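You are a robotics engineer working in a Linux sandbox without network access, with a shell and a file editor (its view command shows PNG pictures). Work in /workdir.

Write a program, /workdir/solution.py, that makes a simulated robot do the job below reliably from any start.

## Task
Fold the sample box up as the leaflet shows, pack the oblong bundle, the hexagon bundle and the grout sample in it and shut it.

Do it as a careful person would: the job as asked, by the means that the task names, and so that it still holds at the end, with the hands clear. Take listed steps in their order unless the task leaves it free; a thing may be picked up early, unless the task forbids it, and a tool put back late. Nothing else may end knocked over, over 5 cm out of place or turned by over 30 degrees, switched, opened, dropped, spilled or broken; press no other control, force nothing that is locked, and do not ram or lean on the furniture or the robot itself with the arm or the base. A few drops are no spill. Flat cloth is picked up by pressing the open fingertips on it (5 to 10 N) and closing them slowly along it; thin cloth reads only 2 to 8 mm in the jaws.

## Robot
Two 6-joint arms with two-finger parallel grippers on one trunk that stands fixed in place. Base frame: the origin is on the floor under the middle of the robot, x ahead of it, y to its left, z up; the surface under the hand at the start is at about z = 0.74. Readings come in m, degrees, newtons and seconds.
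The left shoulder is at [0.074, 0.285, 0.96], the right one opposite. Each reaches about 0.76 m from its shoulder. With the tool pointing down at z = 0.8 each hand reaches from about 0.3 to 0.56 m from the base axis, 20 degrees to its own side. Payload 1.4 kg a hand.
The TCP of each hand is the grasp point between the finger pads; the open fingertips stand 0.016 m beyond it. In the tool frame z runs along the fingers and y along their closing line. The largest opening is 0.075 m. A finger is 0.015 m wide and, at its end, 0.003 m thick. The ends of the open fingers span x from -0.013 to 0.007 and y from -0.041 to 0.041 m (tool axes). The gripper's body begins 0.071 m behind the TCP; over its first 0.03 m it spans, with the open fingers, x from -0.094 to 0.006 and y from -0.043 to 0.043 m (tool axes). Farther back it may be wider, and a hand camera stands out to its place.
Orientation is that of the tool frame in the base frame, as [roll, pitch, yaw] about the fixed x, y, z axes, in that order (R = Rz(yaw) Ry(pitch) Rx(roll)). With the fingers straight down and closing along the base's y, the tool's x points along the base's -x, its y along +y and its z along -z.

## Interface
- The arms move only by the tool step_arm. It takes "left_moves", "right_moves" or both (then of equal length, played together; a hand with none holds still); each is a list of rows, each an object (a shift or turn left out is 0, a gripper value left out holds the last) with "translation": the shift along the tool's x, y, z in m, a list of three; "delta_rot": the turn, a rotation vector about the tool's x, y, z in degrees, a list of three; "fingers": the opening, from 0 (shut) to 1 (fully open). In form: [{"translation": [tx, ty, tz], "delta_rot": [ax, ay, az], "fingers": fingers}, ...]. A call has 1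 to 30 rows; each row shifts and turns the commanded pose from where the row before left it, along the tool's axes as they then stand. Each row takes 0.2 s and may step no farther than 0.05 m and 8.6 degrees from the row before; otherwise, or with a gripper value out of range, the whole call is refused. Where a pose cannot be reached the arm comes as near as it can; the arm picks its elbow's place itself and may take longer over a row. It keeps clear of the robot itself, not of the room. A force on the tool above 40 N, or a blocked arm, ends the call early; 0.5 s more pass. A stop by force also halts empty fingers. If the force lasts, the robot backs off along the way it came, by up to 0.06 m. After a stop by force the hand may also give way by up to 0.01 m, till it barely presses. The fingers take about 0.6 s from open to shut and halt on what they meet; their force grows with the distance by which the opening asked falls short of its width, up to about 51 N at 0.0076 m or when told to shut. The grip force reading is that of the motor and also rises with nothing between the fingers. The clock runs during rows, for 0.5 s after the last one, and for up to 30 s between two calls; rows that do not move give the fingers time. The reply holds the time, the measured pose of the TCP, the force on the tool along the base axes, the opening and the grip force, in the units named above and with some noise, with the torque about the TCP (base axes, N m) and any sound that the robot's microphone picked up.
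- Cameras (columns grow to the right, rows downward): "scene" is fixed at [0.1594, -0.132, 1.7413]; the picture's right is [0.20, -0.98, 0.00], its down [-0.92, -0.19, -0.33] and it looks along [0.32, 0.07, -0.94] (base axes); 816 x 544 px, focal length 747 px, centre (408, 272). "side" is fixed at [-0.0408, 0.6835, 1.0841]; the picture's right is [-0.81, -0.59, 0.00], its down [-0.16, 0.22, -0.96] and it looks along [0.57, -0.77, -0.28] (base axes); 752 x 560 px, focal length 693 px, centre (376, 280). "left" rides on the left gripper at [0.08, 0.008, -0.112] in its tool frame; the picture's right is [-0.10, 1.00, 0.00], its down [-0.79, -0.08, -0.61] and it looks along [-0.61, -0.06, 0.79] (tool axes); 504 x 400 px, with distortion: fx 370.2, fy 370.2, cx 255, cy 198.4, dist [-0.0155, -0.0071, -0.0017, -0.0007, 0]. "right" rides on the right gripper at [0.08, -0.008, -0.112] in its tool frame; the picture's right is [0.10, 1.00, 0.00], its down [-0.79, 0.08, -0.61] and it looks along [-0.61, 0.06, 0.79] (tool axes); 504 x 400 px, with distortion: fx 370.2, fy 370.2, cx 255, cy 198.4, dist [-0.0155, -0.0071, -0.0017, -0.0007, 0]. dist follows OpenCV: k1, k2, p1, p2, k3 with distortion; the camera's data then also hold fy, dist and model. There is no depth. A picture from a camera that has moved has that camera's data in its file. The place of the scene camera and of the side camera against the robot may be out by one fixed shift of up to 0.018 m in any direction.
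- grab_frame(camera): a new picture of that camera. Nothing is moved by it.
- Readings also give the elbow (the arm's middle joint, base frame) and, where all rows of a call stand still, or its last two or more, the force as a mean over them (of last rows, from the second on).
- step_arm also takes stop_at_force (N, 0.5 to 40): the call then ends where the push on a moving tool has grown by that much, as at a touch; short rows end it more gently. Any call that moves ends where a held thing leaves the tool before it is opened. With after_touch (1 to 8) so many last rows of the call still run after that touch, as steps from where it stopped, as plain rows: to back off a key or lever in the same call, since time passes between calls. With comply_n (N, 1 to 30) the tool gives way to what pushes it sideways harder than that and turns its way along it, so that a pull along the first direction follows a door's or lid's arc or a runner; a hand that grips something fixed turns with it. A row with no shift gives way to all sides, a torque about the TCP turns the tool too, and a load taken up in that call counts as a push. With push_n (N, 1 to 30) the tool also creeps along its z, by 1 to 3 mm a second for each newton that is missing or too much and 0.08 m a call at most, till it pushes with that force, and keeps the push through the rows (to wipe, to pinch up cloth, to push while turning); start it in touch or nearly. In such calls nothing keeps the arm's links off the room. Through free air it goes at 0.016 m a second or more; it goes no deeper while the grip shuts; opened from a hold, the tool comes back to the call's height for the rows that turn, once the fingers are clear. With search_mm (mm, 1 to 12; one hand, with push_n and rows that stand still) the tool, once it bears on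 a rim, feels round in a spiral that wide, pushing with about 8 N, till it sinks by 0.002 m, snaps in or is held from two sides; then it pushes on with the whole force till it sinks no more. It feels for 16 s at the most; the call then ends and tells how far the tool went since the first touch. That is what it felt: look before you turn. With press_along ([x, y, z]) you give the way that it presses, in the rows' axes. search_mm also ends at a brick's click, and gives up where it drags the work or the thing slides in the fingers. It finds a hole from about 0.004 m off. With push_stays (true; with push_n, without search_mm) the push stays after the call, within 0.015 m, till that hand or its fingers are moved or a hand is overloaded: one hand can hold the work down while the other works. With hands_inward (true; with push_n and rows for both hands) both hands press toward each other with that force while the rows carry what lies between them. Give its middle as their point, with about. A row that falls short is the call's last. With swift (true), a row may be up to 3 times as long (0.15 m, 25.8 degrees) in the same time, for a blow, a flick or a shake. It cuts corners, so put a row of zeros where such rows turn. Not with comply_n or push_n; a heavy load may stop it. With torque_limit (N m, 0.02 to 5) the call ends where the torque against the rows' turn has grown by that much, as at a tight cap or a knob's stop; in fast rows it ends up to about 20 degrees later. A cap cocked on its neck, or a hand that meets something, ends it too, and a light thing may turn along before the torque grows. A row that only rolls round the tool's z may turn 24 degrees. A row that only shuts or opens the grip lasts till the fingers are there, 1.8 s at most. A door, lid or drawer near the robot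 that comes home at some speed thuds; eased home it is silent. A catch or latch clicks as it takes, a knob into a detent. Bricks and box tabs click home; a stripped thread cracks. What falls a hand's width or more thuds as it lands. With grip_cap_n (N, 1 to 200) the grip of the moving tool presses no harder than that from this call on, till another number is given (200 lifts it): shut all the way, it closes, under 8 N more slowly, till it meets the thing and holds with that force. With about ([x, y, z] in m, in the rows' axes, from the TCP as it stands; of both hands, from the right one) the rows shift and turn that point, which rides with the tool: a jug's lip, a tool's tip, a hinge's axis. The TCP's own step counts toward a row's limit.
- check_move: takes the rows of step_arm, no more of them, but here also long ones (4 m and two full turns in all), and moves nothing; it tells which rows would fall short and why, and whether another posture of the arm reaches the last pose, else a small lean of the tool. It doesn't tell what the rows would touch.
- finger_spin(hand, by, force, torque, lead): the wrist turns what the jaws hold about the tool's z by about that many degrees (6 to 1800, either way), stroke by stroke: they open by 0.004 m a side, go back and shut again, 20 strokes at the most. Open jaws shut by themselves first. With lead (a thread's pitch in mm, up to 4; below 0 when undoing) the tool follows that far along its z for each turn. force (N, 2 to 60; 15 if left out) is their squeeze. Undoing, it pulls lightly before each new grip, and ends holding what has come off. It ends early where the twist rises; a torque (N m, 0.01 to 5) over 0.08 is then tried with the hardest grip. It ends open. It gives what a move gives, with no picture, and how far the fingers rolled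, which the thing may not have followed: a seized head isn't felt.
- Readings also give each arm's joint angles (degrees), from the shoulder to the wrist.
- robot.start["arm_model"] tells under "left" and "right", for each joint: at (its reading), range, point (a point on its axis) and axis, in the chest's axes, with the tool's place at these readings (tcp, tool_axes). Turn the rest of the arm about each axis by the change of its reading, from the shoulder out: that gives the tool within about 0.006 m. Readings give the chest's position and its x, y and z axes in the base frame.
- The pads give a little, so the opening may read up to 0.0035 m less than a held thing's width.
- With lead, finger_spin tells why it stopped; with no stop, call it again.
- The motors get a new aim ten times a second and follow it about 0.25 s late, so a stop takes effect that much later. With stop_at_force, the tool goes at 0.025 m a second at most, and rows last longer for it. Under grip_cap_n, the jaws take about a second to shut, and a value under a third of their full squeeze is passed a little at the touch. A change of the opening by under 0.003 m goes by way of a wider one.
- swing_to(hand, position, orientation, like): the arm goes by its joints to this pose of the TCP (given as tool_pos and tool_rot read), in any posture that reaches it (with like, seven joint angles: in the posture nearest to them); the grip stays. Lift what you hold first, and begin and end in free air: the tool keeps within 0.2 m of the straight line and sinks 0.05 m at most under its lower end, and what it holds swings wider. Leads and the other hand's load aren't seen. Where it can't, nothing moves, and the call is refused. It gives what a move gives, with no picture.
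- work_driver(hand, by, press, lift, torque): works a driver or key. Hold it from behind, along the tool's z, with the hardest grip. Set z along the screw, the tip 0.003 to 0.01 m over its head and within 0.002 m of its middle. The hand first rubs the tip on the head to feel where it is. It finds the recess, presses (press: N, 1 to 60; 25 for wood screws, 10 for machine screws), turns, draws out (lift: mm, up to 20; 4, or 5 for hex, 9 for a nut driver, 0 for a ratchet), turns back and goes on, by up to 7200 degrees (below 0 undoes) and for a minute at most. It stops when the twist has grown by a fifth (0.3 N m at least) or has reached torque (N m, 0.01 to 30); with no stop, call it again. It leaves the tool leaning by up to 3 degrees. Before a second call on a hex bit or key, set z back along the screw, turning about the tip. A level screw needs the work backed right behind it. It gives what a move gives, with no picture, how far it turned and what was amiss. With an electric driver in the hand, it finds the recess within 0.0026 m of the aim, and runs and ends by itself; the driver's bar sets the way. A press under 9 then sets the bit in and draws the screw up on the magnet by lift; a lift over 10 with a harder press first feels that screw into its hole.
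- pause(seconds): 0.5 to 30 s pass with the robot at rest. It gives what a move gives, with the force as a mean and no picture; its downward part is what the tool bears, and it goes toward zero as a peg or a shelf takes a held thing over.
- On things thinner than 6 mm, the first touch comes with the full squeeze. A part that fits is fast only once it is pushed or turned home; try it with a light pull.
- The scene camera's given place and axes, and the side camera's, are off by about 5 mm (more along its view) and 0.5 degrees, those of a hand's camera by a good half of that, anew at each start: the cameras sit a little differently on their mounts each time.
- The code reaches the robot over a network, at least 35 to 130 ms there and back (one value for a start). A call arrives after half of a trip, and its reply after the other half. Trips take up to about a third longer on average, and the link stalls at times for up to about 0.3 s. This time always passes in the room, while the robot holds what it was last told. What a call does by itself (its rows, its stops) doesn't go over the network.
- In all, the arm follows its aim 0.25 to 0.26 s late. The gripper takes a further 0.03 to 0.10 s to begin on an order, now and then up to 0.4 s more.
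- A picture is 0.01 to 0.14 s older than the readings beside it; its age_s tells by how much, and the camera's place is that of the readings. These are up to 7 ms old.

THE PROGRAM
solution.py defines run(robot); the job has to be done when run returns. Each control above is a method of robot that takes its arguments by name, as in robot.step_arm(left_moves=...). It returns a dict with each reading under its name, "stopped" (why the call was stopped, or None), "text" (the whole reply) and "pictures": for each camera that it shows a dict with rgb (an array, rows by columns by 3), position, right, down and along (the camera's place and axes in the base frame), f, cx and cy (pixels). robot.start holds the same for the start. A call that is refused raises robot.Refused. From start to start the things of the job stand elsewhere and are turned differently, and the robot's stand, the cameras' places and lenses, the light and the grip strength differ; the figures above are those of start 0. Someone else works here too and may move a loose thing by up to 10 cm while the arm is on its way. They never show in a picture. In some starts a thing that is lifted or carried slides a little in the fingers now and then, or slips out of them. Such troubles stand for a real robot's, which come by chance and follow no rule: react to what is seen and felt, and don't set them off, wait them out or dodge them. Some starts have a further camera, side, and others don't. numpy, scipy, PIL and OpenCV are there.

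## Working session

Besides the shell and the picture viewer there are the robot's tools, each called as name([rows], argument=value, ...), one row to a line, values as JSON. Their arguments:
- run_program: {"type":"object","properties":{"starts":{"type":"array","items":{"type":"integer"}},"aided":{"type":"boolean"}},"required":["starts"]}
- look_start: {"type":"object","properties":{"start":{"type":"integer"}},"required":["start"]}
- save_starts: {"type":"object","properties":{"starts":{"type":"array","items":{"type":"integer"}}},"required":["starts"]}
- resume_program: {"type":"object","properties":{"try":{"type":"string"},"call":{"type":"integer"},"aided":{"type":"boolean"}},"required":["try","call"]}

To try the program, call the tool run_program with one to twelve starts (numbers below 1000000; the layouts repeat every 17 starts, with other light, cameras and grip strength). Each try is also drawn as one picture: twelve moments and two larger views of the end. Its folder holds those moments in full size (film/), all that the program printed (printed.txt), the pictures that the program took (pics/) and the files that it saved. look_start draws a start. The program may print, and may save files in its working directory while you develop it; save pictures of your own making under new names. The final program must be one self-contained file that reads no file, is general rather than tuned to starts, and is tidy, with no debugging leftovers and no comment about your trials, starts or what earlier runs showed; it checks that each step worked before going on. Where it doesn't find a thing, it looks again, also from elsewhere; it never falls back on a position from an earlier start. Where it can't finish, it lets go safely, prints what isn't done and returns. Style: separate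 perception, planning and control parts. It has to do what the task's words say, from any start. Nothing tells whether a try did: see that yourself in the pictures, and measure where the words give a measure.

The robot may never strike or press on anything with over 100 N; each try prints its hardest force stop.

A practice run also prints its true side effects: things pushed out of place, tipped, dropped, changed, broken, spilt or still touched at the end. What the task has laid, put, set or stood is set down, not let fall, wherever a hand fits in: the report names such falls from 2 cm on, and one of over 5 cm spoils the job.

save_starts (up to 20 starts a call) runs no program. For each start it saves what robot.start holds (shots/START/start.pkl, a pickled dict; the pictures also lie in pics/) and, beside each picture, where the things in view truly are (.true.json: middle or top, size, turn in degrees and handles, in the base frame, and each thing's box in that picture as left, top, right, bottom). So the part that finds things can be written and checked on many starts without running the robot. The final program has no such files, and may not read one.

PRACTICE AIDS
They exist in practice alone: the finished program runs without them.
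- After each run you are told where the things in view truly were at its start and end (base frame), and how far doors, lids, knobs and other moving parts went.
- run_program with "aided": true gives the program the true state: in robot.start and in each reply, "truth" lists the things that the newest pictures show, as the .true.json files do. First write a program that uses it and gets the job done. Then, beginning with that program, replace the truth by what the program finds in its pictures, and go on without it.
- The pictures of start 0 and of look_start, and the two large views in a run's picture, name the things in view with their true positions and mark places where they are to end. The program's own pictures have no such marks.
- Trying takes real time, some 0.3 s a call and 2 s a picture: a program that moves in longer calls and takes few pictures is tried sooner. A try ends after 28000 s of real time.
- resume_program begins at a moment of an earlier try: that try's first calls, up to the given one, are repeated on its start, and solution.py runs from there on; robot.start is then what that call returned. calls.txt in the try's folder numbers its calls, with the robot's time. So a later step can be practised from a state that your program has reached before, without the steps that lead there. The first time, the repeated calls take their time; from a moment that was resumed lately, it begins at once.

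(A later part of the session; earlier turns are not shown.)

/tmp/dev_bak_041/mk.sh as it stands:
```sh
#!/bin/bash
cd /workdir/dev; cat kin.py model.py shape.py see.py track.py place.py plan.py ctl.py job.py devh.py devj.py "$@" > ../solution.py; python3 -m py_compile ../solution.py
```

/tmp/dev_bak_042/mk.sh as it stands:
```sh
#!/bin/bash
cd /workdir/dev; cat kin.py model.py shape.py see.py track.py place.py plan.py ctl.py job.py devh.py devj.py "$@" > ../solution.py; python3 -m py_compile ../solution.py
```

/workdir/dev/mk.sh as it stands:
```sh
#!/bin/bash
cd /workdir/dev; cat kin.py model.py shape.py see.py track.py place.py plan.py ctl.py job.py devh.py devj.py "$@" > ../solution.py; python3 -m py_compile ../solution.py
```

View /tmp/m.png

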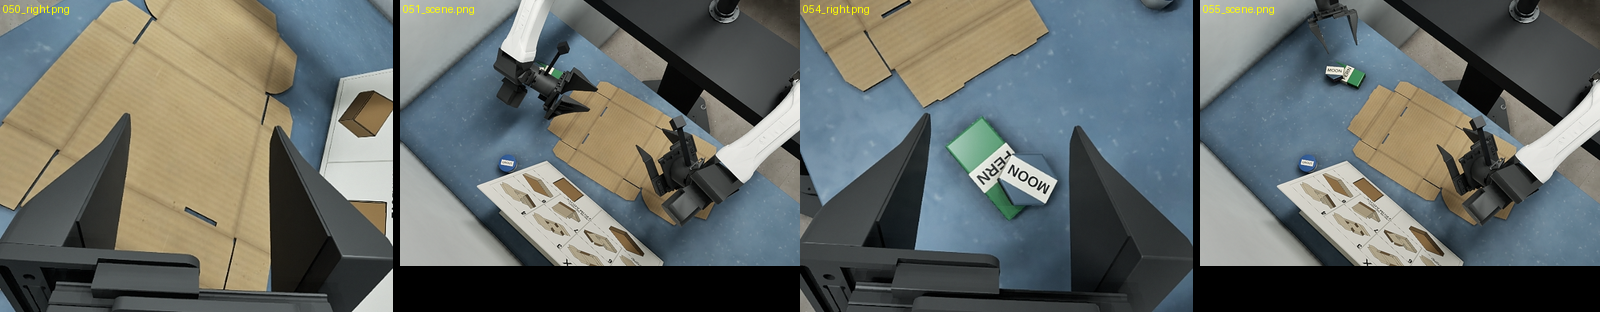

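```bash
cd /workdir/dev; while pgrep -f fake.py >/dev/null; do sleep 3; done; cut -c1-1200 /tmp/fk5.txt; ./mk.sh; rm -rf /tmp/dev_bak_043; cp -r /workdir/dev /tmp/dev_bak_043; df -h /workdir | tail -1
```

```text
carry hexagon 1.92;carry grout 2.21;carry oblong 4.43;lift near 27 0.06;near 0.62;lift far 27 0.07;far 1.57;slide [35.  5. 20.] 1 0.00;lift front 27 0.11;near front ear 1.24;slide [37.  2. 10.] 1 0.00;far front ear 1.42;near back ear 2.85;far back ear 1.52;front 0.47;slide [33.  8. 10.] 1 0.04;roll 1.57;slide [43. -1. 40.] 1 0.04;lift far wing 27 0.13;far wing 1.60;slide [47. -7.  0.] 1 0.00;lift near wing 27 0.32;near wing 1.59;lift flap 27 0.05;flap 1.78;lid lift 0.77;back 0.66;carry oblong 1.12;carry oblong 1.21;carry hexagon 1.00;slide [39. -1. 20.] 1 0.03;carry hexagon 0.29;carry grout 0.50;raise 0.18;tuck 1.12;
DONE shutting the lid 684 t=1068 cpu=120
/dev/vda        252G   16G   66G  19% /
```

run_program(starts=[19,21,26,27,33,32,24,56,51,35,54,25], aided=true)

```text
start 19: the program ran to its end; ended at 1434 s after 1045 calls; force stops 0; side effects: none; picture: runs/045_start19/film.png
truly, at the start (base frame, m): sample box middle [0.468, 0.097, 0.741], turned 4.0 degrees; oblong bundle middle [0.384, -0.218, 0.75], turned -109.0 degrees; sample box inside top [0.467, 0.099, 0.743], turned 4.0 degrees; hexagon bundle middle [0.684, -0.162, 0.75], turned 31.0 degrees; grout sample middle [0.3, -0.131, 0.755], turned 171.0 degrees; sample box left side middle [0.351, 0.089, 0.741], turned to 0.0 degrees (shut 90.0, open 0.0); sample box left back ear middle [0.343, 0.196, 0.741], turned to 0.0 degrees (shut 90.0, open 0.0); sample box left front ear middle [0.359, -0.018, 0.741], turned to -0.0 degrees (shut 90.0, open 0.0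); sample box back wall middle [0.46, 0.204, 0.741], turned to -0.0 degrees (shut 90.0, open 0.0); sample box front wall middle [0.475, -0.01, 0.741], turned to -0.0 degrees (shut 90.0, open 0.0); sample box inner wall middle [0.479, -0.067, 0.741], turned to -0.0 degrees (shut 90.0, open 0.0); sample box left lid wing middle [0.346, 0.302, 0.741], turned to 0.0 degrees (shut 90.0, open 0.0); sample box wall top middle [0.477, -0.038, 0.741], turned to -0.0 degrees (shut 90.0, open 0.0); sample box lid middle [0.453, 0.306, 0.741], turned to 0.0 degrees (shut 90.0, open 0.0); sample box right side middle [0.584, 0.106, 0.741], turned to 0.0 degrees (shut 90.0, open 0.0); sample box right back ear middle [0.577, 0.212, 0.741], turned to 0.0 degrees (shut 90.0, open 0.0)
truly, at the end (base frame, m): sample box middle [0.429, -0.088, 0.741], turned -1.0 degrees; sample box inside top [0.429, -0.087, 0.743], turned -1.0 degrees; hexagon bundle middle [0.465, -0.05, 0.753], turned -5.0 degrees; grout sample middle [0.464, -0.108, 0.758], turned -157.0 degrees; sample box wall top middle [0.427, -0.167, 0.793], turned to 88.8 degrees (shut 90.0, open 0.0); sample box lid middle [0.429, -0.081, 0.791], turned to 93.5 degrees (shut 90.0, open 0.0); sample box lid flap middle [0.427, -0.159, 0.768], turned to 86.3 degrees (shut 90.0, open 0.0); sample box inner wall middle [0.427, -0.163, 0.768], turned to 90.4 degrees (shut 90.0, open 0.0); sample box front wall middle [0.427, -0.17, 0.767], turned to 89.4 degrees (shut 90.0, open 0.0); sample box left front ear middle [0.365, -0.165, 0.767], turned to 89.6 degrees (shut 90.0, open 0.0); sample box right front ear middle [0.489, -0.168, 0.767], turned to 89.6 degrees (shut 90.0, open 0.0); sample box left lid wing middle [0.346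, -0.082, 0.772], turned to 99.8 degrees (shut 90.0, open 0.0); sample box right lid wing middle [0.514, -0.086, 0.771], turned to 96.3 degrees (shut 90.0, open 0.0); sample box left side middle [0.337, -0.086, 0.767], turned to 89.5 degrees (shut 90.0, open 0.0); sample box right side middle [0.521, -0.091, 0.767], turned to 89.5 degrees (shut 90.0, open 0.0); sample box back wall middle [0.431, -0.006, 0.767], turned to 87.6 degrees (shut 90.0, open 0.0)
truly, parts that move: sample box left side turns from 90 (shut) to 0 (open) degrees: 0 at the start, 0 to 141.6 on the way, 89.5 at the end; sample box left back ear turns from 90 (shut) to 0 (open) degrees: 0 at the start, -14.4 to 149.8 on the way, 89.4 at the end; sample box left front ear turns from 90 (shut) to 0 (open) degrees: -0 at the start, -14.4 to 150.2 on the way, 89.6 at the end; sample box back wall turns from 90 (shut) to 0 (open) degrees: -0 at the start, -1.4 to 90.5 on the way, 87.6 at the end; sample box front wall turns from 90 (shut) to 0 (open) degrees: -0 at the start, -0.3 to 90.5 on the way, 89.4 at the end; sample box inner wall turns from 90 (shut) to 0 (open) degrees: -0 at the start, -0 to 126 on the way, 90.4 at the end; sample box left lid wing turns from 90 (shut) to 0 (open) degrees: 0 at the start, 0 to 168.1 on the way, 99.8 at the end; sample box wall top turns from 90 (shut) to 0 (open) degrees: -0 at the start, -0 to 89.9 on the way, 88.8 at the end

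start 21: the program ran to its end; ended at 1479 s after 994 calls; force stops 0; side effects: none; picture: runs/045_start21/film.png
truly, at the start (base frame, m): sample box middle [0.311, 0.165, 0.741], turned -18.0 degrees; oblong bundle middle [0.37, -0.219, 0.75], turned 160.0 degrees; sample box inside top [0.311, 0.166, 0.743], turned -18.0 degrees; hexagon bundle middle [0.319, -0.109, 0.75], turned 167.0 degrees; grout sample middle [0.614, -0.173, 0.755], turned 133.0 degrees; sample box front wall middle [0.279, 0.062, 0.741], turned to -0.0 degrees (shut 90.0, open 0.0); sample box wall top middle [0.27, 0.035, 0.741], turned to -0.0 degrees (shut 90.0, open 0.0); sample box right front ear middle [0.39, 0.027, 0.741], turned to -0.0 degrees (shut 90.0, open 0.0); sample box right side middle [0.423, 0.129, 0.741], turned to 0.0 degrees (shut 90.0, open 0.0); sample box inner wall middle [0.261, 0.008, 0.741], turned to -0.0 degrees (shut 90.0, open 0.0); sample box left front ear middle [0.167, 0.097, 0.741], turned to -0.0 degrees (shut 90.0, open 0.0); sample box left side middle [0.199, 0.2, 0.741], turned to 0.0 degrees (shut 90.0, open 0.0); sample box back wall middle [0.343, 0.267, 0.741], turned to -0.0 degrees (shut 90.0, open 0.0); sample box right back ear middle [0.455, 0.231, 0.741], turned to 0.0 degrees (shut 90.0, open 0.0); sample box left back ear middle [0.231, 0.302, 0.741], turned to 0.0 degrees (shut 90.0, open 0.0); leaflet middle [0.615, 0.106, 0.873], turned -85.0 degrees
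truly, at the end (base frame, m): sample box middle [0.408, -0.068, 0.741], turned 0.0 degrees; oblong bundle middle [0.37, -0.057, 0.753], turned -89.0 degrees; sample box inside top [0.408, -0.067, 0.743], turned 0.0 degrees; grout sample middle [0.443, -0.09, 0.758], turned 171.0 degrees; sample box wall top middle [0.409, -0.147, 0.793], turned to 86.9 degrees (shut 90.0, open 0.0); sample box lid middle [0.408, -0.061, 0.79], turned to 93.8 degrees (shut 90.0, open 0.0); sample box inner wall middle [0.409, -0.143, 0.768], turned to 92.3 degrees (shut 90.0, open 0.0); sample box lid flap middle [0.409, -0.139, 0.767], turned to 85.9 degrees (shut 90.0, open 0.0); sample box front wall middle [0.409, -0.15, 0.767], turned to 89.4 degrees (shut 90.0, open 0.0); sample box left front ear middle [0.347, -0.147, 0.767], turned to 89.6 degrees (shut 90.0, open 0.0); sample box right front ear middle [0.471, -0.146, 0.767], turned to 89.6 degrees (shut 90.0, open 0.0); sample box left lid wing middle [0.326, -0.065, 0.771], turned to 102.4 degrees (shut 90.0, open 0.0); sample box left side middle [0.317, -0.069, 0.767], turned to 89.6 degrees (shut 90.0, open 0.0); sample box right lid wing middle [0.494, -0.064, 0.771], turned to 95.5 degrees (shut 90.0, open 0.0); sample box right side middle [0.5, -0.068, 0.767], turned to 90.2 degrees (shut 90.0, open 0.0); sample box left back ear middle [0.345, 0.01, 0.767], turned to 89.5 degrees (shut 90.0, open 0.0)
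truly, parts that move: sample box front wall turns from 90 (shut) to 0 (open) degrees: -0 at the start, -0.3 to 90.7 on the way, 89.4 at the end; sample box wall top turns from 90 (shut) to 0 (open) degrees: -0 at the start, -0 to 88.8 on the way, 86.9 at the end; sample box right front ear turns from 90 (shut) to 0 (open) degrees: -0 at the start, -45.2 to 149.6 on the way, 89.6 at the end; sample box right side turns from 90 (shut) to 0 (open) degrees: 0 at the start, 0 to 152.4 on the way, 90.2 at the end; sample box inner wall turns from 90 (shut) to 0 (open) degrees: -0 at the start, -0 to 137 on the way, 92.3 at the end; sample box left front ear turns from 90 (shut) to 0 (open) degrees: -0 at the start, -24.9 to 150 on the way, 89.6 at the end; sample box left side turns from 90 (shut) to 0 (open) degrees: 0 at the start, 0 to 146.5 on the way, 89.6 at the end; sample box back wall turns from 90 (shut) to 0 (open) degrees: -0 at the start, -2 to 90.5 on the way, 87.7 at the end

start 26: the program ran to its end; ended at 1521 s after 1084 calls; force stops 0; side effects: none; picture: runs/045_start26/film.png
truly, at the start (base frame, m): sample box middle [0.431, -0.001, 0.741], turned 9.0 degrees; oblong bundle middle [0.42, -0.293, 0.75], turned 106.0 degrees; sample box inside top [0.43, 0.001, 0.743], turned 9.0 degrees; hexagon bundle middle [0.314, -0.195, 0.75], turned 2.0 degrees; grout sample middle [0.696, -0.176, 0.755], turned 122.0 degrees; sample box left back ear middle [0.298, 0.086, 0.741], turned to 0.0 degrees (shut 90.0, open 0.0); sample box back wall middle [0.413, 0.105, 0.741], turned to -0.0 degrees (shut 90.0, open 0.0); sample box left side middle [0.315, -0.02, 0.741], turned to 0.0 degrees (shut 90.0, open 0.0); sample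 box left lid wing middle [0.291, 0.192, 0.741], turned to 0.0 degrees (shut 90.0, open 0.0); sample box lid middle [0.397, 0.206, 0.741], turned to 0.0 degrees (shut 90.0, open 0.0); sample box inner wall middle [0.457, -0.163, 0.741], turned to -0.0 degrees (shut 90.0, open 0.0); sample box left front ear middle [0.333, -0.126, 0.741], turned to -0.0 degrees (shut 90.0, open 0.0); sample box wall top middle [0.453, -0.135, 0.741], turned to -0.0 degrees (shut 90.0, open 0.0); sample box front wall middle [0.448, -0.106, 0.741], turned to -0.0 degrees (shut 90.0, open 0.0); sample box right back ear middle [0.529, 0.124, 0.741], turned to 0.0 degrees (shut 90.0, open 0.0); sample box right side middle [0.546, 0.019, 0.741], turned to 0.0 degrees (shut 90.0, open 0.0)
truly, at the end (base frame, m): sample box middle [0.399, -0.094, 0.741], turned 11.0 degrees; sample box inside top [0.399, -0.092, 0.743], turned 11.0 degrees; grout sample middle [0.439, -0.112, 0.758], turned 158.0 degrees; sample box wall top middle [0.414, -0.171, 0.793], turned to 86.2 degrees (shut 90.0, open 0.0); sample box lid middle [0.398, -0.087, 0.79], turned to 93.8 degrees (shut 90.0, open 0.0); sample box inner wall middle [0.413, -0.167, 0.768], turned to 93.0 degrees (shut 90.0, open 0.0); sample box lid flap middle [0.413, -0.163, 0.767], turned to 85.9 degrees (shut 90.0, open 0.0); sample box front wall middle [0.415, -0.174, 0.767], turned to 89.4 degrees (shut 90.0, open 0.0); sample box left lid wing middle [0.317, -0.106, 0.771], turned to 102.3 degrees (shut 90.0, open 0.0); sample box right front ear middle [0.475, -0.159, 0.767], turned to 89.6 degrees (shut 90.0, open 0.0); sample box left side middle [0.309, -0.112, 0.767], turned to 89.5 degrees (shut 90.0, open 0.0); sample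 box right lid wing middle [0.481, -0.073, 0.771], turned to 97.8 degrees (shut 90.0, open 0.0); sample box right side middle [0.489, -0.076, 0.767], turned to 89.7 degrees (shut 90.0, open 0.0); sample box left back ear middle [0.322, -0.029, 0.767], turned to 89.5 degrees (shut 90.0, open 0.0); sample box back wall middle [0.383, -0.013, 0.767], turned to 87.7 degrees (shut 90.0, open 0.0); sample box right back ear middle [0.446, -0.005, 0.767], turned to 89.5 degrees (shut 90.0, open 0.0)
truly, parts that move: sample box left back ear turns from 90 (shut) to 0 (open) degrees: 0 at the start, -36.8 to 149.4 on the way, 89.5 at the end; sample box back wall turns from 90 (shut) to 0 (open) degrees: -0 at the start, -0.6 to 90.5 on the way, 87.7 at the end; sample box left side turns from 90 (shut) to 0 (open) degrees: 0 at the start, 0 to 149 on the way, 89.5 at the end; sample box left lid wing turns from 90 (shut) to 0 (open) degrees: 0 at the start, 0 to 170.9 on the way, 102.3 at the end; sample box lid turns from 90 (shut) to 0 (open) degrees: 0 at the start, -0.6 to 93.8 on the way, 93.8 at the end; sample box inner wall turns from 90 (shut) to 0 (open) degrees: -0 at the start, -0.1 to 126.4 on the way, 93 at the end; sample box left front ear turns from 90 (shut) to 0 (open) degrees: -0 at the start, -36.9 to 150.1 on the way, 89.6 at the end; sample box wall top turns from 90 (shut) to 0 (open) degrees: -0 at the start, -0 to 89.4 on the way, 86.2 at the end

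start 27: the program ran to its end; ended at 483 s after 317 calls; force stops 0; side effects: none; picture: runs/045_start27/film.png
truly, at the start (base frame, m): sample box middle [0.37, 0.226, 0.741], turned 5.0 degrees; oblong bundle middle [0.485, -0.237, 0.75], turned 25.0 degrees; sample box inside top [0.369, 0.227, 0.743], turned 5.0 degrees; hexagon bundle middle [0.308, -0.148, 0.75], turned 164.0 degrees; grout sample middle [0.247, 0.006, 0.755], turned 98.0 degrees; sample box front wall middle [0.378, 0.119, 0.741], turned to -0.0 degrees (shut 90.0, open 0.0); sample box wall top middle [0.381, 0.09, 0.741], turned to -0.0 degrees (shut 90.0, open 0.0); sample box left side middle [0.253, 0.216, 0.741], turned to 0.0 degrees (shut 90.0, open 0.0); sample box left front ear middle [0.262, 0.109, 0.741], turned to -0.0 degrees (shut 90.0, open 0.0); sample box inner wall middle [0.383, 0.062, 0.741], turned to -0.0 degrees (shut 90.0, open 0.0); sample box right side middle [0.486, 0.235, 0.741], turned to 0.0 degrees (shut 90.0, open 0.0); sample box back wall middle [0.361, 0.333, 0.741], turned to -0.0 degrees (shut 90.0, open 0.0); sample box right front ear middle [0.495, 0.128, 0.741], turned to -0.0 degrees (shut 90.0, open 0.0); sample box left back ear middle [0.244, 0.322, 0.741], turned to 0.0 degrees (shut 90.0, open 0.0); sample box right back ear middle [0.477, 0.342, 0.741], turned to 0.0 degrees (shut 90.0, open 0.0); sample box lid middle [0.352, 0.434, 0.741], turned to 0.0 degrees (shut 90.0, open 0.0)
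truly, at the end (base frame, m): sample box middle [0.357, 0.212, 0.741], turned 4.0 degrees; oblong bundle middle [0.521, -0.316, 0.751], turned 0.0 degrees; sample box inside top [0.357, 0.213, 0.743], turned 4.0 degrees; hexagon bundle middle [0.377, -0.315, 0.75], turned 142.0 degrees; grout sample middle [0.507, -0.212, 0.755], turned 77.0 degrees; sample box front wall middle [0.365, 0.105, 0.742], turned to 0.4 degrees (shut 90.0, open 0.0); sample box right front ear middle [0.481, 0.112, 0.747], turned to 0.9 degrees (shut 90.0, open 0.0); sample box right side middle [0.474, 0.219, 0.746], turned to 10.5 degrees (shut 90.0, open 0.0); sample box wall top middle [0.367, 0.076, 0.742], turned to -0.0 degrees (shut 90.0, open 0.0); sample box inner wall middle [0.368, 0.047, 0.742], turned to -0.0 degrees (shut 90.0, open 0.0); sample box back wall middle [0.35, 0.319, 0.742], turned to 0.0 degrees (shut 90.0, open 0.0); sample box left front ear middle [0.248, 0.097, 0.742], turned to 0.1 degrees (shut 90.0, open 0.0); sample box left side middle [0.241, 0.204, 0.742], turned to 0.3 degrees (shut 90.0, open 0.0); sample box right back ear middle [0.467, 0.326, 0.746], turned to 0.2 degrees (shut 90.0, open 0.0); leaflet middle [0.673, 0.187, 0.873], turned -91.0 degrees; sample box left back ear middle [0.234, 0.31, 0.742], turned to 0.3 degrees (shut 90.0, open 0.0)
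truly, parts that move: sample box front wall turns from 90 (shut) to 0 (open) degrees: -0 at the start, -0 to 0.5 on the way, 0.4 at the end; sample box wall top turns from 90 (shut) to 0 (open) degrees: -0 at the start, -0 to -0 on the way, -0 at the end; sample box left side turns from 90 (shut) to 0 (open) degrees: 0 at the start, 0 to 0.3 on the way, 0.3 at the end; sample box left front ear turns from 90 (shut) to 0 (open) degrees: -0 at the start, -0 to 0.2 on the way, 0.1 at the end; sample box inner wall turns from 90 (shut) to 0 (open) degrees: -0 at the start, -0 to -0 on the way, -0 at the end; sample box right side turns from 90 (shut) to 0 (open) degrees: 0 at the start, 0 to 24.7 on the way, 10.5 at the end; sample box back wall turns from 90 (shut) to 0 (open) degrees: -0 at the start, -0 to 0.9 on the way, 0 at the end; sample box right front ear turns from 90 (shut) to 0 (open) degrees: -0 at the start, -0 to 1 on the way, 0.9 at the end

start 33: the program ran to its end; ended at 1919 s after 1154 calls; force stops 1, the hardest at 40 N; side effects: none; picture: runs/045_start33/film.png
truly, at the start (base frame, m): sample box middle [0.352, 0.128, 0.741], turned 44.0 degrees; oblong bundle middle [0.527, -0.093, 0.75], turned -17.0 degrees; sample box inside top [0.351, 0.13, 0.743], turned 44.0 degrees; hexagon bundle middle [0.624, -0.027, 0.75], turned 105.0 degrees; grout sample middle [0.289, -0.089, 0.755], turned 103.0 degrees; sample box left front ear middle [0.343, -0.03, 0.741], turned to -0.0 degrees (shut 90.0, open 0.0); sample box left side middle [0.268, 0.047, 0.741], turned to 0.0 degrees (shut 90.0, open 0.0); sample box back wall middle [0.277, 0.205, 0.741], turned to -0.0 degrees (shut 90.0, open 0.0); sample box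 wall top middle [0.447, 0.031, 0.741], turned to -0.0 degrees (shut 90.0, open 0.0); sample box inner wall middle [0.467, 0.01, 0.741], turned to -0.0 degrees (shut 90.0, open 0.0); sample box front wall middle [0.427, 0.051, 0.741], turned to -0.0 degrees (shut 90.0, open 0.0); sample box left back ear middle [0.194, 0.123, 0.741], turned to 0.0 degrees (shut 90.0, open 0.0); sample box right back ear middle [0.362, 0.286, 0.741], turned to 0.0 degrees (shut 90.0, open 0.0); sample box lid middle [0.206, 0.278, 0.741], turned to 0.0 degrees (shut 90.0, open 0.0); sample box right side middle [0.436, 0.21, 0.741], turned to 0.0 degrees (shut 90.0, open 0.0); sample box left lid wing middle [0.127, 0.206, 0.741], turned to 0.0 degrees (shut 90.0, open 0.0)
truly, at the end (base frame, m): sample box middle [0.405, -0.063, 0.741], turned 30.0 degrees; oblong bundle middle [0.368, -0.072, 0.753], turned 121.0 degrees; sample box inside top [0.405, -0.062, 0.743], turned 30.0 degrees; hexagon bundle middle [0.417, -0.01, 0.753], turned -60.0 degrees; grout sample middle [0.442, -0.061, 0.758], turned 154.0 degrees; sample box wall top middle [0.445, -0.131, 0.793], turned to 88.9 degrees (shut 90.0, open 0.0); sample box lid middle [0.402, -0.057, 0.79], turned to 93.9 degrees (shut 90.0, open 0.0); sample box inner wall middle [0.443, -0.128, 0.768], turned to 90.3 degrees (shut 90.0, open 0.0); sample box front wall middle [0.447, -0.134, 0.767], turned to 89.4 degrees (shut 90.0, open 0.0); sample box lid flap middle [0.441, -0.124, 0.766], turned to 85.9 degrees (shut 90.0, open 0.0); sample box left front ear middle [0.391, -0.162, 0.767], turned to 89.6 degrees (shut 90.0, open 0.0); sample box left lid wing middle [0.332, -0.102, 0.771], turned to 102.9 degrees (shut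 90.0, open 0.0); sample box right front ear middle [0.499, -0.099, 0.767], turned to 89.6 degrees (shut 90.0, open 0.0); sample box left side middle [0.326, -0.11, 0.767], turned to 89.6 degrees (shut 90.0, open 0.0); sample box right lid wing middle [0.475, -0.018, 0.771], turned to 101.4 degrees (shut 90.0, open 0.0); sample box right side middle [0.485, -0.017, 0.767], turned to 89.6 degrees (shut 90.0, open 0.0)
truly, parts that move: sample box left front ear turns from 90 (shut) to 0 (open) degrees: -0 at the start, -27.3 to 150.5 on the way, 89.6 at the end; sample box left side turns from 90 (shut) to 0 (open) degrees: 0 at the start, 0 to 147.2 on the way, 89.6 at the end; sample box back wall turns from 90 (shut) to 0 (open) degrees: -0 at the start, -0.8 to 90.5 on the way, 88 at the end; sample box wall top turns from 90 (shut) to 0 (open) degrees: -0 at the start, -0 to 90.2 on the way, 88.9 at the end; sample box inner wall turns from 90 (shut) to 0 (open) degrees: -0 at the start, -0.3 to 135 on the way, 90.3 at the end; sample box front wall turns from 90 (shut) to 0 (open) degrees: -0 at the start, -0.3 to 90.6 on the way, 89.4 at the end; sample box left back ear turns from 90 (shut) to 0 (open) degrees: 0 at the start, -29.9 to 149.4 on the way, 89.7 at the end; sample box right back ear turns from 90 (shut) to 0 (open) degrees: 0 at the start, -71.3 to 149.9 on the way, 89 at the end

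start 32: the program ran to its end; ended at 939 s after 649 calls; force stops 1, the hardest at 40 N; side effects: none; picture: runs/045_start32/film.png
truly, at the start (base frame, m): sample box middle [0.359, 0.051, 0.741], turned 15.0 degrees; oblong bundle middle [0.294, -0.271, 0.75], turned -34.0 degrees; sample box inside top [0.358, 0.053, 0.743], turned 15.0 degrees; hexagon bundle middle [0.466, -0.243, 0.75], turned -144.0 degrees; grout sample middle [0.249, -0.162, 0.755], turned 117.0 degrees; sample box left side middle [0.246, 0.02, 0.741], turned to 0.0 degrees (shut 90.0, open 0.0); sample box left front ear middle [0.275, -0.084, 0.741], turned to -0.0 degrees (shut 90.0, open 0.0); sample box left back ear middle [0.218, 0.123, 0.741], turned to 0.0 degrees (shut 90.0, open 0.0); sample box front wall middle [0.387, -0.052, 0.741], turned to -0.0 degrees (shut 90.0, open 0.0); sample box back wall middle [0.33, 0.154, 0.741], turned to -0.0 degrees (shut 90.0, open 0.0); sample box wall top middle [0.395, -0.08, 0.741], turned to -0.0 degrees (shut 90.0, open 0.0); sample box inner wall middle [0.403, -0.108, 0.741], turned to -0.0 degrees (shut 90.0, open 0.0); sample box right side middle [0.472, 0.082, 0.741], turned to 0.0 degrees (shut 90.0, open 0.0); sample box left lid wing middle [0.199, 0.227, 0.741], turned to 0.0 degrees (shut 90.0, open 0.0); sample box lid middle [0.303, 0.253, 0.741], turned to 0.0 degrees (shut 90.0, open 0.0); sample box right front ear middle [0.5, -0.021, 0.741], turned to -0.0 degrees (shut 90.0, open 0.0)
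truly, at the end (base frame, m): sample box middle [0.371, 0.015, 0.741], turned 0.0 degrees; oblong bundle middle [0.304, -0.359, 0.75], turned -46.0 degrees; sample box inside top [0.371, 0.017, 0.743], turned 0.0 degrees; hexagon bundle middle [0.499, -0.353, 0.75], turned -83.0 degrees; sample box wall top middle [0.372, -0.063, 0.793], turned to 86.3 degrees (shut 90.0, open 0.0); sample box front wall middle [0.372, -0.067, 0.767], turned to 89.4 degrees (shut 90.0, open 0.0); sample box inner wall middle [0.372, -0.06, 0.768], turned to 92.9 degrees (shut 90.0, open 0.0); sample box right front ear middle [0.434, -0.063, 0.767], turned to 89.6 degrees (shut 90.0, open 0.0); sample box left front ear middle [0.309, -0.064, 0.767], turned to 89.6 degrees (shut 90.0, open 0.0); sample box right side middle [0.463, 0.016, 0.767], turned to 89.2 degrees (shut 90.0, open 0.0); sample box left side middle [0.279, 0.015, 0.767], turned to 89.2 degrees (shut 90.0, open 0.0); sample box left back ear middle [0.307, 0.094, 0.767], turned to 88.4 degrees (shut 90.0, open 0.0); sample box right back ear middle [0.434, 0.095, 0.767], turned to 88.5 degrees (shut 90.0, open 0.0); sample box back wall middle [0.37, 0.122, 0.742], turned to 0.1 degrees (shut 90.0, open 0.0); sample box lid middle [0.37, 0.224, 0.742], turned to -0.1 degrees (shut 90.0, open 0.0); sample box left lid wing middle [0.263, 0.227, 0.742], turned to 0.2 degrees (shut 90.0, open 0.0)
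truly, parts that move: sample box left side turns from 90 (shut) to 0 (open) degrees: 0 at the start, 0 to 146.8 on the way, 89.2 at the end; sample box left front ear turns from 90 (shut) to 0 (open) degrees: -0 at the start, -27.1 to 149.8 on the way, 89.6 at the end; sample box left back ear turns from 90 (shut) to 0 (open) degrees: 0 at the start, -28 to 150.1 on the way, 88.4 at the end; sample box front wall turns from 90 (shut) to 0 (open) degrees: -0 at the start, -0.3 to 90.6 on the way, 89.4 at the end; sample box back wall turns from 90 (shut) to 0 (open) degrees: -0 at the start, -1.2 to 0.3 on the way, 0.1 at the end; sample box wall top turns from 90 (shut) to 0 (open) degrees: -0 at the start, -0.1 to 87.7 on the way, 86.3 at the end; sample box inner wall turns from 90 (shut) to 0 (open) degrees: -0 at the start, -0 to 136.4 on the way, 92.9 at the end; sample box right side turns from 90 (shut) to 0 (open) degrees: 0 at the start, 0 to 146 on the way, 89.2 at the end

start 24: the program ran to its end; ended at 1459 s after 1067 calls; force stops 0; side effects: none; picture: runs/045_start24/film.png
truly, at the start (base frame, m): sample box middle [0.443, 0.143, 0.741], turned -9.0 degrees; oblong bundle middle [0.386, -0.288, 0.75], turned -101.0 degrees; sample box inside top [0.443, 0.145, 0.743], turned -9.0 degrees; hexagon bundle middle [0.457, -0.166, 0.75], turned 74.0 degrees; grout sample middle [0.518, -0.301, 0.755], turned 31.0 degrees; sample box left front ear middle [0.311, 0.056, 0.741], turned to -0.0 degrees (shut 90.0, open 0.0); sample box left side middle [0.328, 0.162, 0.741], turned to 0.0 degrees (shut 90.0, open 0.0); sample box front wall middle [0.426, 0.038, 0.741], turned to -0.0 degrees (shut 90.0, open 0.0);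 sample box wall top middle [0.422, 0.009, 0.741], turned to -0.0 degrees (shut 90.0, open 0.0); sample box inner wall middle [0.417, -0.019, 0.741], turned to -0.0 degrees (shut 90.0, open 0.0); sample box left back ear middle [0.345, 0.267, 0.741], turned to 0.0 degrees (shut 90.0, open 0.0); sample box back wall middle [0.46, 0.249, 0.741], turned to -0.0 degrees (shut 90.0, open 0.0); sample box right front ear middle [0.542, 0.019, 0.741], turned to -0.0 degrees (shut 90.0, open 0.0); sample box right side middle [0.559, 0.125, 0.741], turned to 0.0 degrees (shut 90.0, open 0.0); sample box left lid wing middle [0.372, 0.37, 0.741], turned to 0.0 degrees (shut 90.0, open 0.0); sample box right back ear middle [0.576, 0.23, 0.741], turned to 0.0 degrees (shut 90.0, open 0.0)
truly, at the end (base frame, m): sample box middle [0.386, -0.085, 0.741], turned 12.0 degrees; oblong bundle middle [0.35, -0.076, 0.753], turned -78.0 degrees; sample box inside top [0.386, -0.084, 0.743], turned 12.0 degrees; hexagon bundle middle [0.416, -0.038, 0.753], turned -137.0 degrees; grout sample middle [0.427, -0.098, 0.758], turned -137.0 degrees; sample box wall top middle [0.403, -0.162, 0.793], turned to 87.5 degrees (shut 90.0, open 0.0); sample box lid middle [0.385, -0.079, 0.791], turned to 93.4 degrees (shut 90.0, open 0.0); sample box lid flap middle [0.401, -0.154, 0.769], turned to 86.4 degrees (shut 90.0, open 0.0); sample box inner wall middle [0.402, -0.158, 0.768], turned to 91.7 degrees (shut 90.0, open 0.0); sample box front wall middle [0.404, -0.165, 0.767], turned to 89.4 degrees (shut 90.0, open 0.0); sample box left front ear middle [0.342, -0.175, 0.767], turned to 89.6 degrees (shut 90.0, open 0.0); sample box right front ear middle [0.464, -0.149, 0.767],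 turned to 89.6 degrees (shut 90.0, open 0.0); sample box left lid wing middle [0.305, -0.099, 0.772], turned to 102.1 degrees (shut 90.0, open 0.0); sample box left side middle [0.297, -0.105, 0.767], turned to 89.6 degrees (shut 90.0, open 0.0); sample box right lid wing middle [0.468, -0.063, 0.772], turned to 97.7 degrees (shut 90.0, open 0.0); sample box right side middle [0.476, -0.066, 0.767], turned to 90.4 degrees (shut 90.0, open 0.0)
truly, parts that move: sample box left front ear turns from 90 (shut) to 0 (open) degrees: -0 at the start, -27.9 to 150.2 on the way, 89.6 at the end; sample box left side turns from 90 (shut) to 0 (open) degrees: 0 at the start, 0 to 146.7 on the way, 89.6 at the end; sample box front wall turns from 90 (shut) to 0 (open) degrees: -0 at the start, -0.3 to 90.5 on the way, 89.4 at the end; sample box wall top turns from 90 (shut) to 0 (open) degrees: -0 at the start, -0 to 89.2 on the way, 87.5 at the end; sample box inner wall turns from 90 (shut) to 0 (open) degrees: -0 at the start, -0 to 126.7 on the way, 91.7 at the end; sample box left back ear turns from 90 (shut) to 0 (open) degrees: 0 at the start, -27.9 to 150.1 on the way, 89.4 at the end; sample box back wall turns from 90 (shut) to 0 (open) degrees: -0 at the start, -0.9 to 90.5 on the way, 87.6 at the end; sample box right front ear turns from 90 (shut) to 0 (open) degrees: -0 at the start, -53.6 to 150.3 on the way, 89.6 at the end

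start 56: the program ran to its end; ended at 1024 s after 717 calls; force stops 0; side effects: none; picture: runs/045_start56/film.png
truly, at the start (base frame, m): sample box middle [0.359, 0.128, 0.741], turned 54.0 degrees; oblong bundle middle [0.662, 0.043, 0.75], turned -24.0 degrees; sample box inside top [0.358, 0.129, 0.743], turned 54.0 degrees; hexagon bundle middle [0.569, -0.094, 0.75], turned 142.0 degrees; grout sample middle [0.526, -0.173, 0.755], turned 129.0 degrees; sample box back wall middle [0.272, 0.191, 0.741], turned to -0.0 degrees (shut 90.0, open 0.0); sample box left back ear middle [0.204, 0.095, 0.741], turned to 0.0 degrees (shut 90.0, open 0.0); sample box left side middle [0.291, 0.033, 0.741], turned to 0.0 degrees (shut 90.0, open 0.0); sample box right back ear middle [0.341, 0.285, 0.741], turned to 0.0 degrees (shut 90.0, open 0.0); sample box lid middle [0.19, 0.25, 0.741], turned to 0.0 degrees (shut 90.0, open 0.0); sample box right side middle [0.428, 0.223, 0.741], turned to 0.0 degrees (shut 90.0, open 0.0); sample box left lid wing middle [0.125, 0.166, 0.741], turned to 0.0 degrees (shut 90.0, open 0.0); sample box front wall middle [0.446, 0.065, 0.741], turned to -0.0 degrees (shut 90.0, open 0.0); sample box right lid wing middle [0.25, 0.339, 0.741], turned to 0.0 degrees (shut 90.0, open 0.0); sample box left front ear middle [0.378, -0.03, 0.741], turned to -0.0 degrees (shut 90.0, open 0.0); sample box wall top middle [0.47, 0.048, 0.741], turned to -0.0 degrees (shut 90.0, open 0.0)
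truly, at the end (base frame, m): sample box middle [0.378, 0.005, 0.741], turned 1.0 degrees; oblong bundle middle [0.399, 0.578, 0.751], turned -40.0 degrees; sample box inside top [0.378, 0.006, 0.743], turned 1.0 degrees; hexagon bundle middle [0.329, 0.479, 0.75], turned 141.0 degrees; grout sample middle [0.613, -0.257, 0.755], turned -178.0 degrees; sample box wall top middle [0.38, -0.074, 0.794], turned to 70.9 degrees (shut 90.0, open 0.0); sample box front wall middle [0.38, -0.077, 0.767], turned to 89.8 degrees (shut 90.0, open 0.0); sample box inner wall middle [0.38, -0.07, 0.77], turned to 107.9 degrees (shut 90.0, open 0.0); sample box left front ear middle [0.318, -0.075, 0.767], turned to 89.6 degrees (shut 90.0, open 0.0); sample box right front ear middle [0.443, -0.072, 0.768], turned to 89.6 degrees (shut 90.0, open 0.0); sample box left side middle [0.287, 0.002, 0.767], turned to 90.5 degrees (shut 90.0, open 0.0); sample box left back ear middle [0.314, 0.082, 0.767], turned to 87.9 degrees (shut 90.0, open 0.0); sample box right side middle [0.47, 0.007, 0.767], turned to 88.4 degrees (shut 90.0, open 0.0); sample box right back ear middle [0.44, 0.085, 0.768], turned to 88.5 degrees (shut 90.0, open 0.0); sample box back wall middle [0.376, 0.112, 0.742], turned to 0.1 degrees (shut 90.0, open 0.0); sample box lid middle [0.373, 0.214, 0.742], turned to -0.2 degrees (shut 90.0, open 0.0)
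truly, parts that move: sample box back wall turns from 90 (shut) to 0 (open) degrees: -0 at the start, -0.7 to 0.2 on the way, 0.1 at the end; sample box left back ear turns from 90 (shut) to 0 (open) degrees: 0 at the start, -49.9 to 149.5 on the way, 87.9 at the end; sample box left side turns from 90 (shut) to 0 (open) degrees: 0 at the start, 0 to 152.1 on the way, 90.5 at the end; sample box right back ear turns from 90 (shut) to 0 (open) degrees: 0 at the start, -29.3 to 150.5 on the way, 88.5 at the end; sample box lid turns from 90 (shut) to 0 (open) degrees: 0 at the start, -0.2 to 0.1 on the way, -0.2 at the end; sample box right side turns from 90 (shut) to 0 (open) degrees: 0 at the start, 0 to 147.2 on the way, 88.4 at the end; sample box left lid wing turns from 90 (shut) to 0 (open) degrees: 0 at the start, 0 to 0.1 on the way, 0.1 at the end; sample box front wall turns from 90 (shut) to 0 (open) degrees: -0 at the start, -0.4 to 90.6 on the way, 89.8 at the end

start 51: the program ran to its end; ended at 1428 s after 975 calls; force stops 0; side effects: none; picture: runs/045_start51/film.png
truly, at the start (base frame, m): sample box middle [0.415, -0.011, 0.741], turned 27.0 degrees; oblong bundle middle [0.444, -0.365, 0.75], turned -12.0 degrees; sample box inside top [0.415, -0.009, 0.743], turned 27.0 degrees; hexagon bundle middle [0.358, -0.232, 0.75], turned 76.0 degrees; grout sample middle [0.57, -0.247, 0.755], turned -47.0 degrees; sample box left back ear middle [0.263, 0.033, 0.741], turned to 0.0 degrees (shut 90.0, open 0.0); sample box back wall middle [0.368, 0.085, 0.741], turned to -0.0 degrees (shut 90.0, open 0.0); sample box left lid wing middle [0.225, 0.132, 0.741], turned to 0.0 degrees (shut 90.0, open 0.0); sample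 box left side middle [0.311, -0.063, 0.741], turned to 0.0 degrees (shut 90.0, open 0.0); sample box lid middle [0.322, 0.177, 0.741], turned to -0.0 degrees (shut 90.0, open 0.0); sample box left front ear middle [0.359, -0.159, 0.741], turned to -0.0 degrees (shut 90.0, open 0.0); sample box inner wall middle [0.489, -0.158, 0.741], turned to -0.0 degrees (shut 90.0, open 0.0); sample box right back ear middle [0.472, 0.137, 0.741], turned to 0.0 degrees (shut 90.0, open 0.0); sample box wall top middle [0.476, -0.132, 0.741], turned to -0.0 degrees (shut 90.0, open 0.0); sample box lid flap middle [0.278, 0.264, 0.741], turned to 0.0 degrees (shut 90.0, open 0.0); sample box front wall middle [0.463, -0.107, 0.741], turned to -0.0 degrees (shut 90.0, open 0.0)
truly, at the end (base frame, m): sample box middle [0.387, -0.111, 0.741], turned 7.0 degrees; oblong bundle middle [0.351, -0.104, 0.753], turned 97.0 degrees; sample box inside top [0.387, -0.109, 0.743], turned 7.0 degrees; hexagon bundle middle [0.418, -0.069, 0.753], turned -79.0 degrees; grout sample middle [0.427, -0.128, 0.758], turned 95.0 degrees; sample box wall top middle [0.398, -0.189, 0.793], turned to 86.9 degrees (shut 90.0, open 0.0); sample box lid middle [0.387, -0.105, 0.79], turned to 93.7 degrees (shut 90.0, open 0.0); sample box inner wall middle [0.397, -0.185, 0.768], turned to 92.3 degrees (shut 90.0, open 0.0); sample box front wall middle [0.398, -0.192, 0.767], turned to 89.4 degrees (shut 90.0, open 0.0); sample box lid flap middle [0.397, -0.181, 0.766], turned to 86.2 degrees (shut 90.0, open 0.0); sample box left front ear middle [0.336, -0.197, 0.767], turned to 89.6 degrees (shut 90.0, open 0.0); sample box right front ear middle [0.46, -0.181, 0.767], turned to 89.6 degrees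 (shut 90.0, open 0.0); sample box left lid wing middle [0.305, -0.118, 0.77], turned to 102.6 degrees (shut 90.0, open 0.0); sample box left side middle [0.297, -0.123, 0.767], turned to 89.5 degrees (shut 90.0, open 0.0); sample box right lid wing middle [0.471, -0.096, 0.77], turned to 95.7 degrees (shut 90.0, open 0.0); sample box right side middle [0.478, -0.099, 0.767], turned to 89.6 degrees (shut 90.0, open 0.0)
truly, parts that move: sample box left back ear turns from 90 (shut) to 0 (open) degrees: 0 at the start, -42 to 149.3 on the way, 89.5 at the end; sample box back wall turns from 90 (shut) to 0 (open) degrees: -0 at the start, -1.3 to 90.5 on the way, 88.4 at the end; sample box left lid wing turns from 90 (shut) to 0 (open) degrees: 0 at the start, 0 to 172 on the way, 102.6 at the end; sample box left side turns from 90 (shut) to 0 (open) degrees: 0 at the start, 0 to 150 on the way, 89.5 at the end; sample box lid turns from 90 (shut) to 0 (open) degrees: -0 at the start, -0.4 to 93.7 on the way, 93.7 at the end; sample box left front ear turns from 90 (shut) to 0 (open) degrees: -0 at the start, -37.6 to 149.5 on the way, 89.6 at the end; sample box inner wall turns from 90 (shut) to 0 (open) degrees: -0 at the start, -0.3 to 134.9 on the way, 92.3 at the end; sample box right back ear turns from 90 (shut) to 0 (open) degrees: 0 at the start, -27.9 to 150.2 on the way, 89.8 at the end

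start 35: the program ran to its end; ended at 1456 s after 1015 calls; force stops 1, the hardest at 40 N; side effects: none; picture: runs/045_start35/film.png
truly, at the start (base frame, m): sample box middle [0.468, 0.131, 0.741], turned -18.0 degrees; oblong bundle middle [0.649, -0.332, 0.75], turned 0.0 degrees; sample box inside top [0.469, 0.133, 0.743], turned -18.0 degrees; hexagon bundle middle [0.409, -0.141, 0.75], turned 158.0 degrees; grout sample middle [0.619, -0.149, 0.755], turned 9.0 degrees; sample box left front ear middle [0.324, 0.064, 0.741], turned to -0.0 degrees (shut 90.0, open 0.0); sample box left side middle [0.357, 0.167, 0.741], turned to 0.0 degrees (shut 90.0, open 0.0); sample box inner wall middle [0.418, -0.025, 0.741], turned to -0.0 degrees (shut 90.0, open 0.0); sample box wall top middle [0.427, 0.002, 0.741], turned to -0.0 degrees (shut 90.0, open 0.0); sample box front wall middle [0.436, 0.029, 0.741], turned to -0.0 degrees (shut 90.0, open 0.0); sample box left back ear middle [0.389, 0.269, 0.741], turned to 0.0 degrees (shut 90.0, open 0.0); sample box right front ear middle [0.547, -0.007, 0.741], turned to -0.0 degrees (shut 90.0, open 0.0); sample box back wall middle [0.501, 0.234, 0.741], turned to -0.0 degrees (shut 90.0, open 0.0); sample box right side middle [0.58, 0.096, 0.741], turned to 0.0 degrees (shut 90.0, open 0.0); sample box left lid wing middle [0.431, 0.366, 0.741], turned to 0.0 degrees (shut 90.0, open 0.0); sample box lid middle [0.532, 0.331, 0.741], turned to 0.0 degrees (shut 90.0, open 0.0)
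truly, at the end (base frame, m): sample box middle [0.434, -0.072, 0.741], turned 0.0 degrees; oblong bundle middle [0.469, -0.062, 0.753], turned 90.0 degrees; sample box inside top [0.434, -0.071, 0.743], turned 0.0 degrees; hexagon bundle middle [0.4, -0.033, 0.753], turned 136.0 degrees; grout sample middle [0.398, -0.093, 0.758], turned 68.0 degrees; sample box wall top middle [0.434, -0.151, 0.793], turned to 88.3 degrees (shut 90.0, open 0.0); sample box lid middle [0.433, -0.065, 0.79], turned to 94.3 degrees (shut 90.0, open 0.0); sample box inner wall middle [0.434, -0.147, 0.768], turned to 90.9 degrees (shut 90.0, open 0.0); sample box front wall middle [0.434, -0.154, 0.767], turned to 89.4 degrees (shut 90.0, open 0.0); sample box lid flap middle [0.434, -0.142, 0.766], turned to 85.5 degrees (shut 90.0, open 0.0); sample box left front ear middle [0.372, -0.151, 0.767], turned to 89.6 degrees (shut 90.0, open 0.0); sample box right front ear middle [0.496, -0.15, 0.767], turned to 89.6 degrees (shut 90.0, open 0.0); sample box left lid wing middle [0.351, -0.068, 0.771], turned to 102.7 degrees (shut 90.0, open 0.0); sample box left side middle [0.342, -0.073, 0.767], turned to 90.4 degrees (shut 90.0, open 0.0); sample box right lid wing middle [0.519, -0.067, 0.77], turned to 95.4 degrees (shut 90.0, open 0.0); sample box right side middle [0.525, -0.072, 0.767], turned to 90.2 degrees (shut 90.0, open 0.0)
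truly, parts that move: sample box left front ear turns from 90 (shut) to 0 (open) degrees: -0 at the start, -74.9 to 149.9 on the way, 89.6 at the end; sample box left side turns from 90 (shut) to 0 (open) degrees: 0 at the start, 0 to 159.8 on the way, 90.4 at the end; sample box inner wall turns from 90 (shut) to 0 (open) degrees: -0 at the start, -0 to 138 on the way, 90.9 at the end; sample box wall top turns from 90 (shut) to 0 (open) degrees: -0 at the start, -0 to 90 on the way, 88.3 at the end; sample box front wall turns from 90 (shut) to 0 (open) degrees: -0 at the start, -0.3 to 90.6 on the way, 89.4 at the end; sample box left back ear turns from 90 (shut) to 0 (open) degrees: 0 at the start, -74.8 to 149.4 on the way, 89.5 at the end; sample box right front ear turns from 90 (shut) to 0 (open) degrees: -0 at the start, -63.6 to 149.9 on the way, 89.6 at the end; sample box back wall turns from 90 (shut) to 0 (open) degrees: -0 at the start, -0.8 to 90.5 on the way, 87.7 at the end

start 54: the program ran to its end; ended at 1664 s after 1059 calls; force stops 1, the hardest at 40 N; side effects: none; picture: runs/045_start54/film.png
truly, at the start (base frame, m): sample box middle [0.386, 0.162, 0.741], turned 14.0 degrees; oblong bundle middle [0.377, -0.187, 0.75], turned -127.0 degrees; sample box inside top [0.385, 0.164, 0.743], turned 14.0 degrees; hexagon bundle middle [0.243, -0.056, 0.75], turned 60.0 degrees; grout sample middle [0.504, -0.123, 0.755], turned -17.0 degrees; sample box back wall middle [0.359, 0.266, 0.741], turned to -0.0 degrees (shut 90.0, open 0.0); sample box left side middle [0.272, 0.133, 0.741], turned to 0.0 degrees (shut 90.0, open 0.0); sample box left back ear middle [0.246, 0.236, 0.741], turned to 0.0 degrees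 (shut 90.0, open 0.0); sample box left front ear middle [0.299, 0.029, 0.741], turned to -0.0 degrees (shut 90.0, open 0.0); sample box inner wall middle [0.427, 0.003, 0.741], turned to -0.0 degrees (shut 90.0, open 0.0); sample box lid middle [0.334, 0.365, 0.741], turned to 0.0 degrees (shut 90.0, open 0.0); sample box right side middle [0.499, 0.192, 0.741], turned to 0.0 degrees (shut 90.0, open 0.0); sample box right back ear middle [0.472, 0.295, 0.741], turned to 0.0 degrees (shut 90.0, open 0.0); sample box front wall middle [0.413, 0.058, 0.741], turned to -0.0 degrees (shut 90.0, open 0.0); sample box left lid wing middle [0.229, 0.341, 0.741], turned to 0.0 degrees (shut 90.0, open 0.0); sample box wall top middle [0.42, 0.03, 0.741], turned to -0.0 degrees (shut 90.0, open 0.0)
truly, at the end (base frame, m): sample box middle [0.428, -0.075, 0.741], turned 0.0 degrees; oblong bundle middle [0.393, -0.06, 0.753], turned -88.0 degrees; sample box inside top [0.428, -0.073, 0.743], turned 0.0 degrees; grout sample middle [0.463, -0.099, 0.758], turned 50.0 degrees; sample box wall top middle [0.428, -0.153, 0.793], turned to 84.9 degrees (shut 90.0, open 0.0); sample box lid middle [0.428, -0.068, 0.789], turned to 93.8 degrees (shut 90.0, open 0.0); sample box inner wall middle [0.428, -0.149, 0.768], turned to 94.3 degrees (shut 90.0, open 0.0); sample box front wall middle [0.428, -0.157, 0.767], turned to 89.5 degrees (shut 90.0, open 0.0); sample box lid flap middle [0.428, -0.145, 0.765], turned to 86.1 degrees (shut 90.0, open 0.0); sample box right front ear middle [0.49, -0.153, 0.767], turned to 89.6 degrees (shut 90.0, open 0.0); sample box left front ear middle [0.366, -0.153, 0.767], turned to 89.6 degrees (shut 90.0, open 0.0); sample box right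 lid wing middle [0.511, -0.07, 0.77], turned to 99.8 degrees (shut 90.0, open 0.0); sample box right side middle [0.519, -0.074, 0.767], turned to 90.2 degrees (shut 90.0, open 0.0); sample box left lid wing middle [0.345, -0.071, 0.77], turned to 103.2 degrees (shut 90.0, open 0.0); sample box left side middle [0.336, -0.075, 0.767], turned to 89.6 degrees (shut 90.0, open 0.0); sample box back wall middle [0.427, 0.008, 0.767], turned to 88.5 degrees (shut 90.0, open 0.0)
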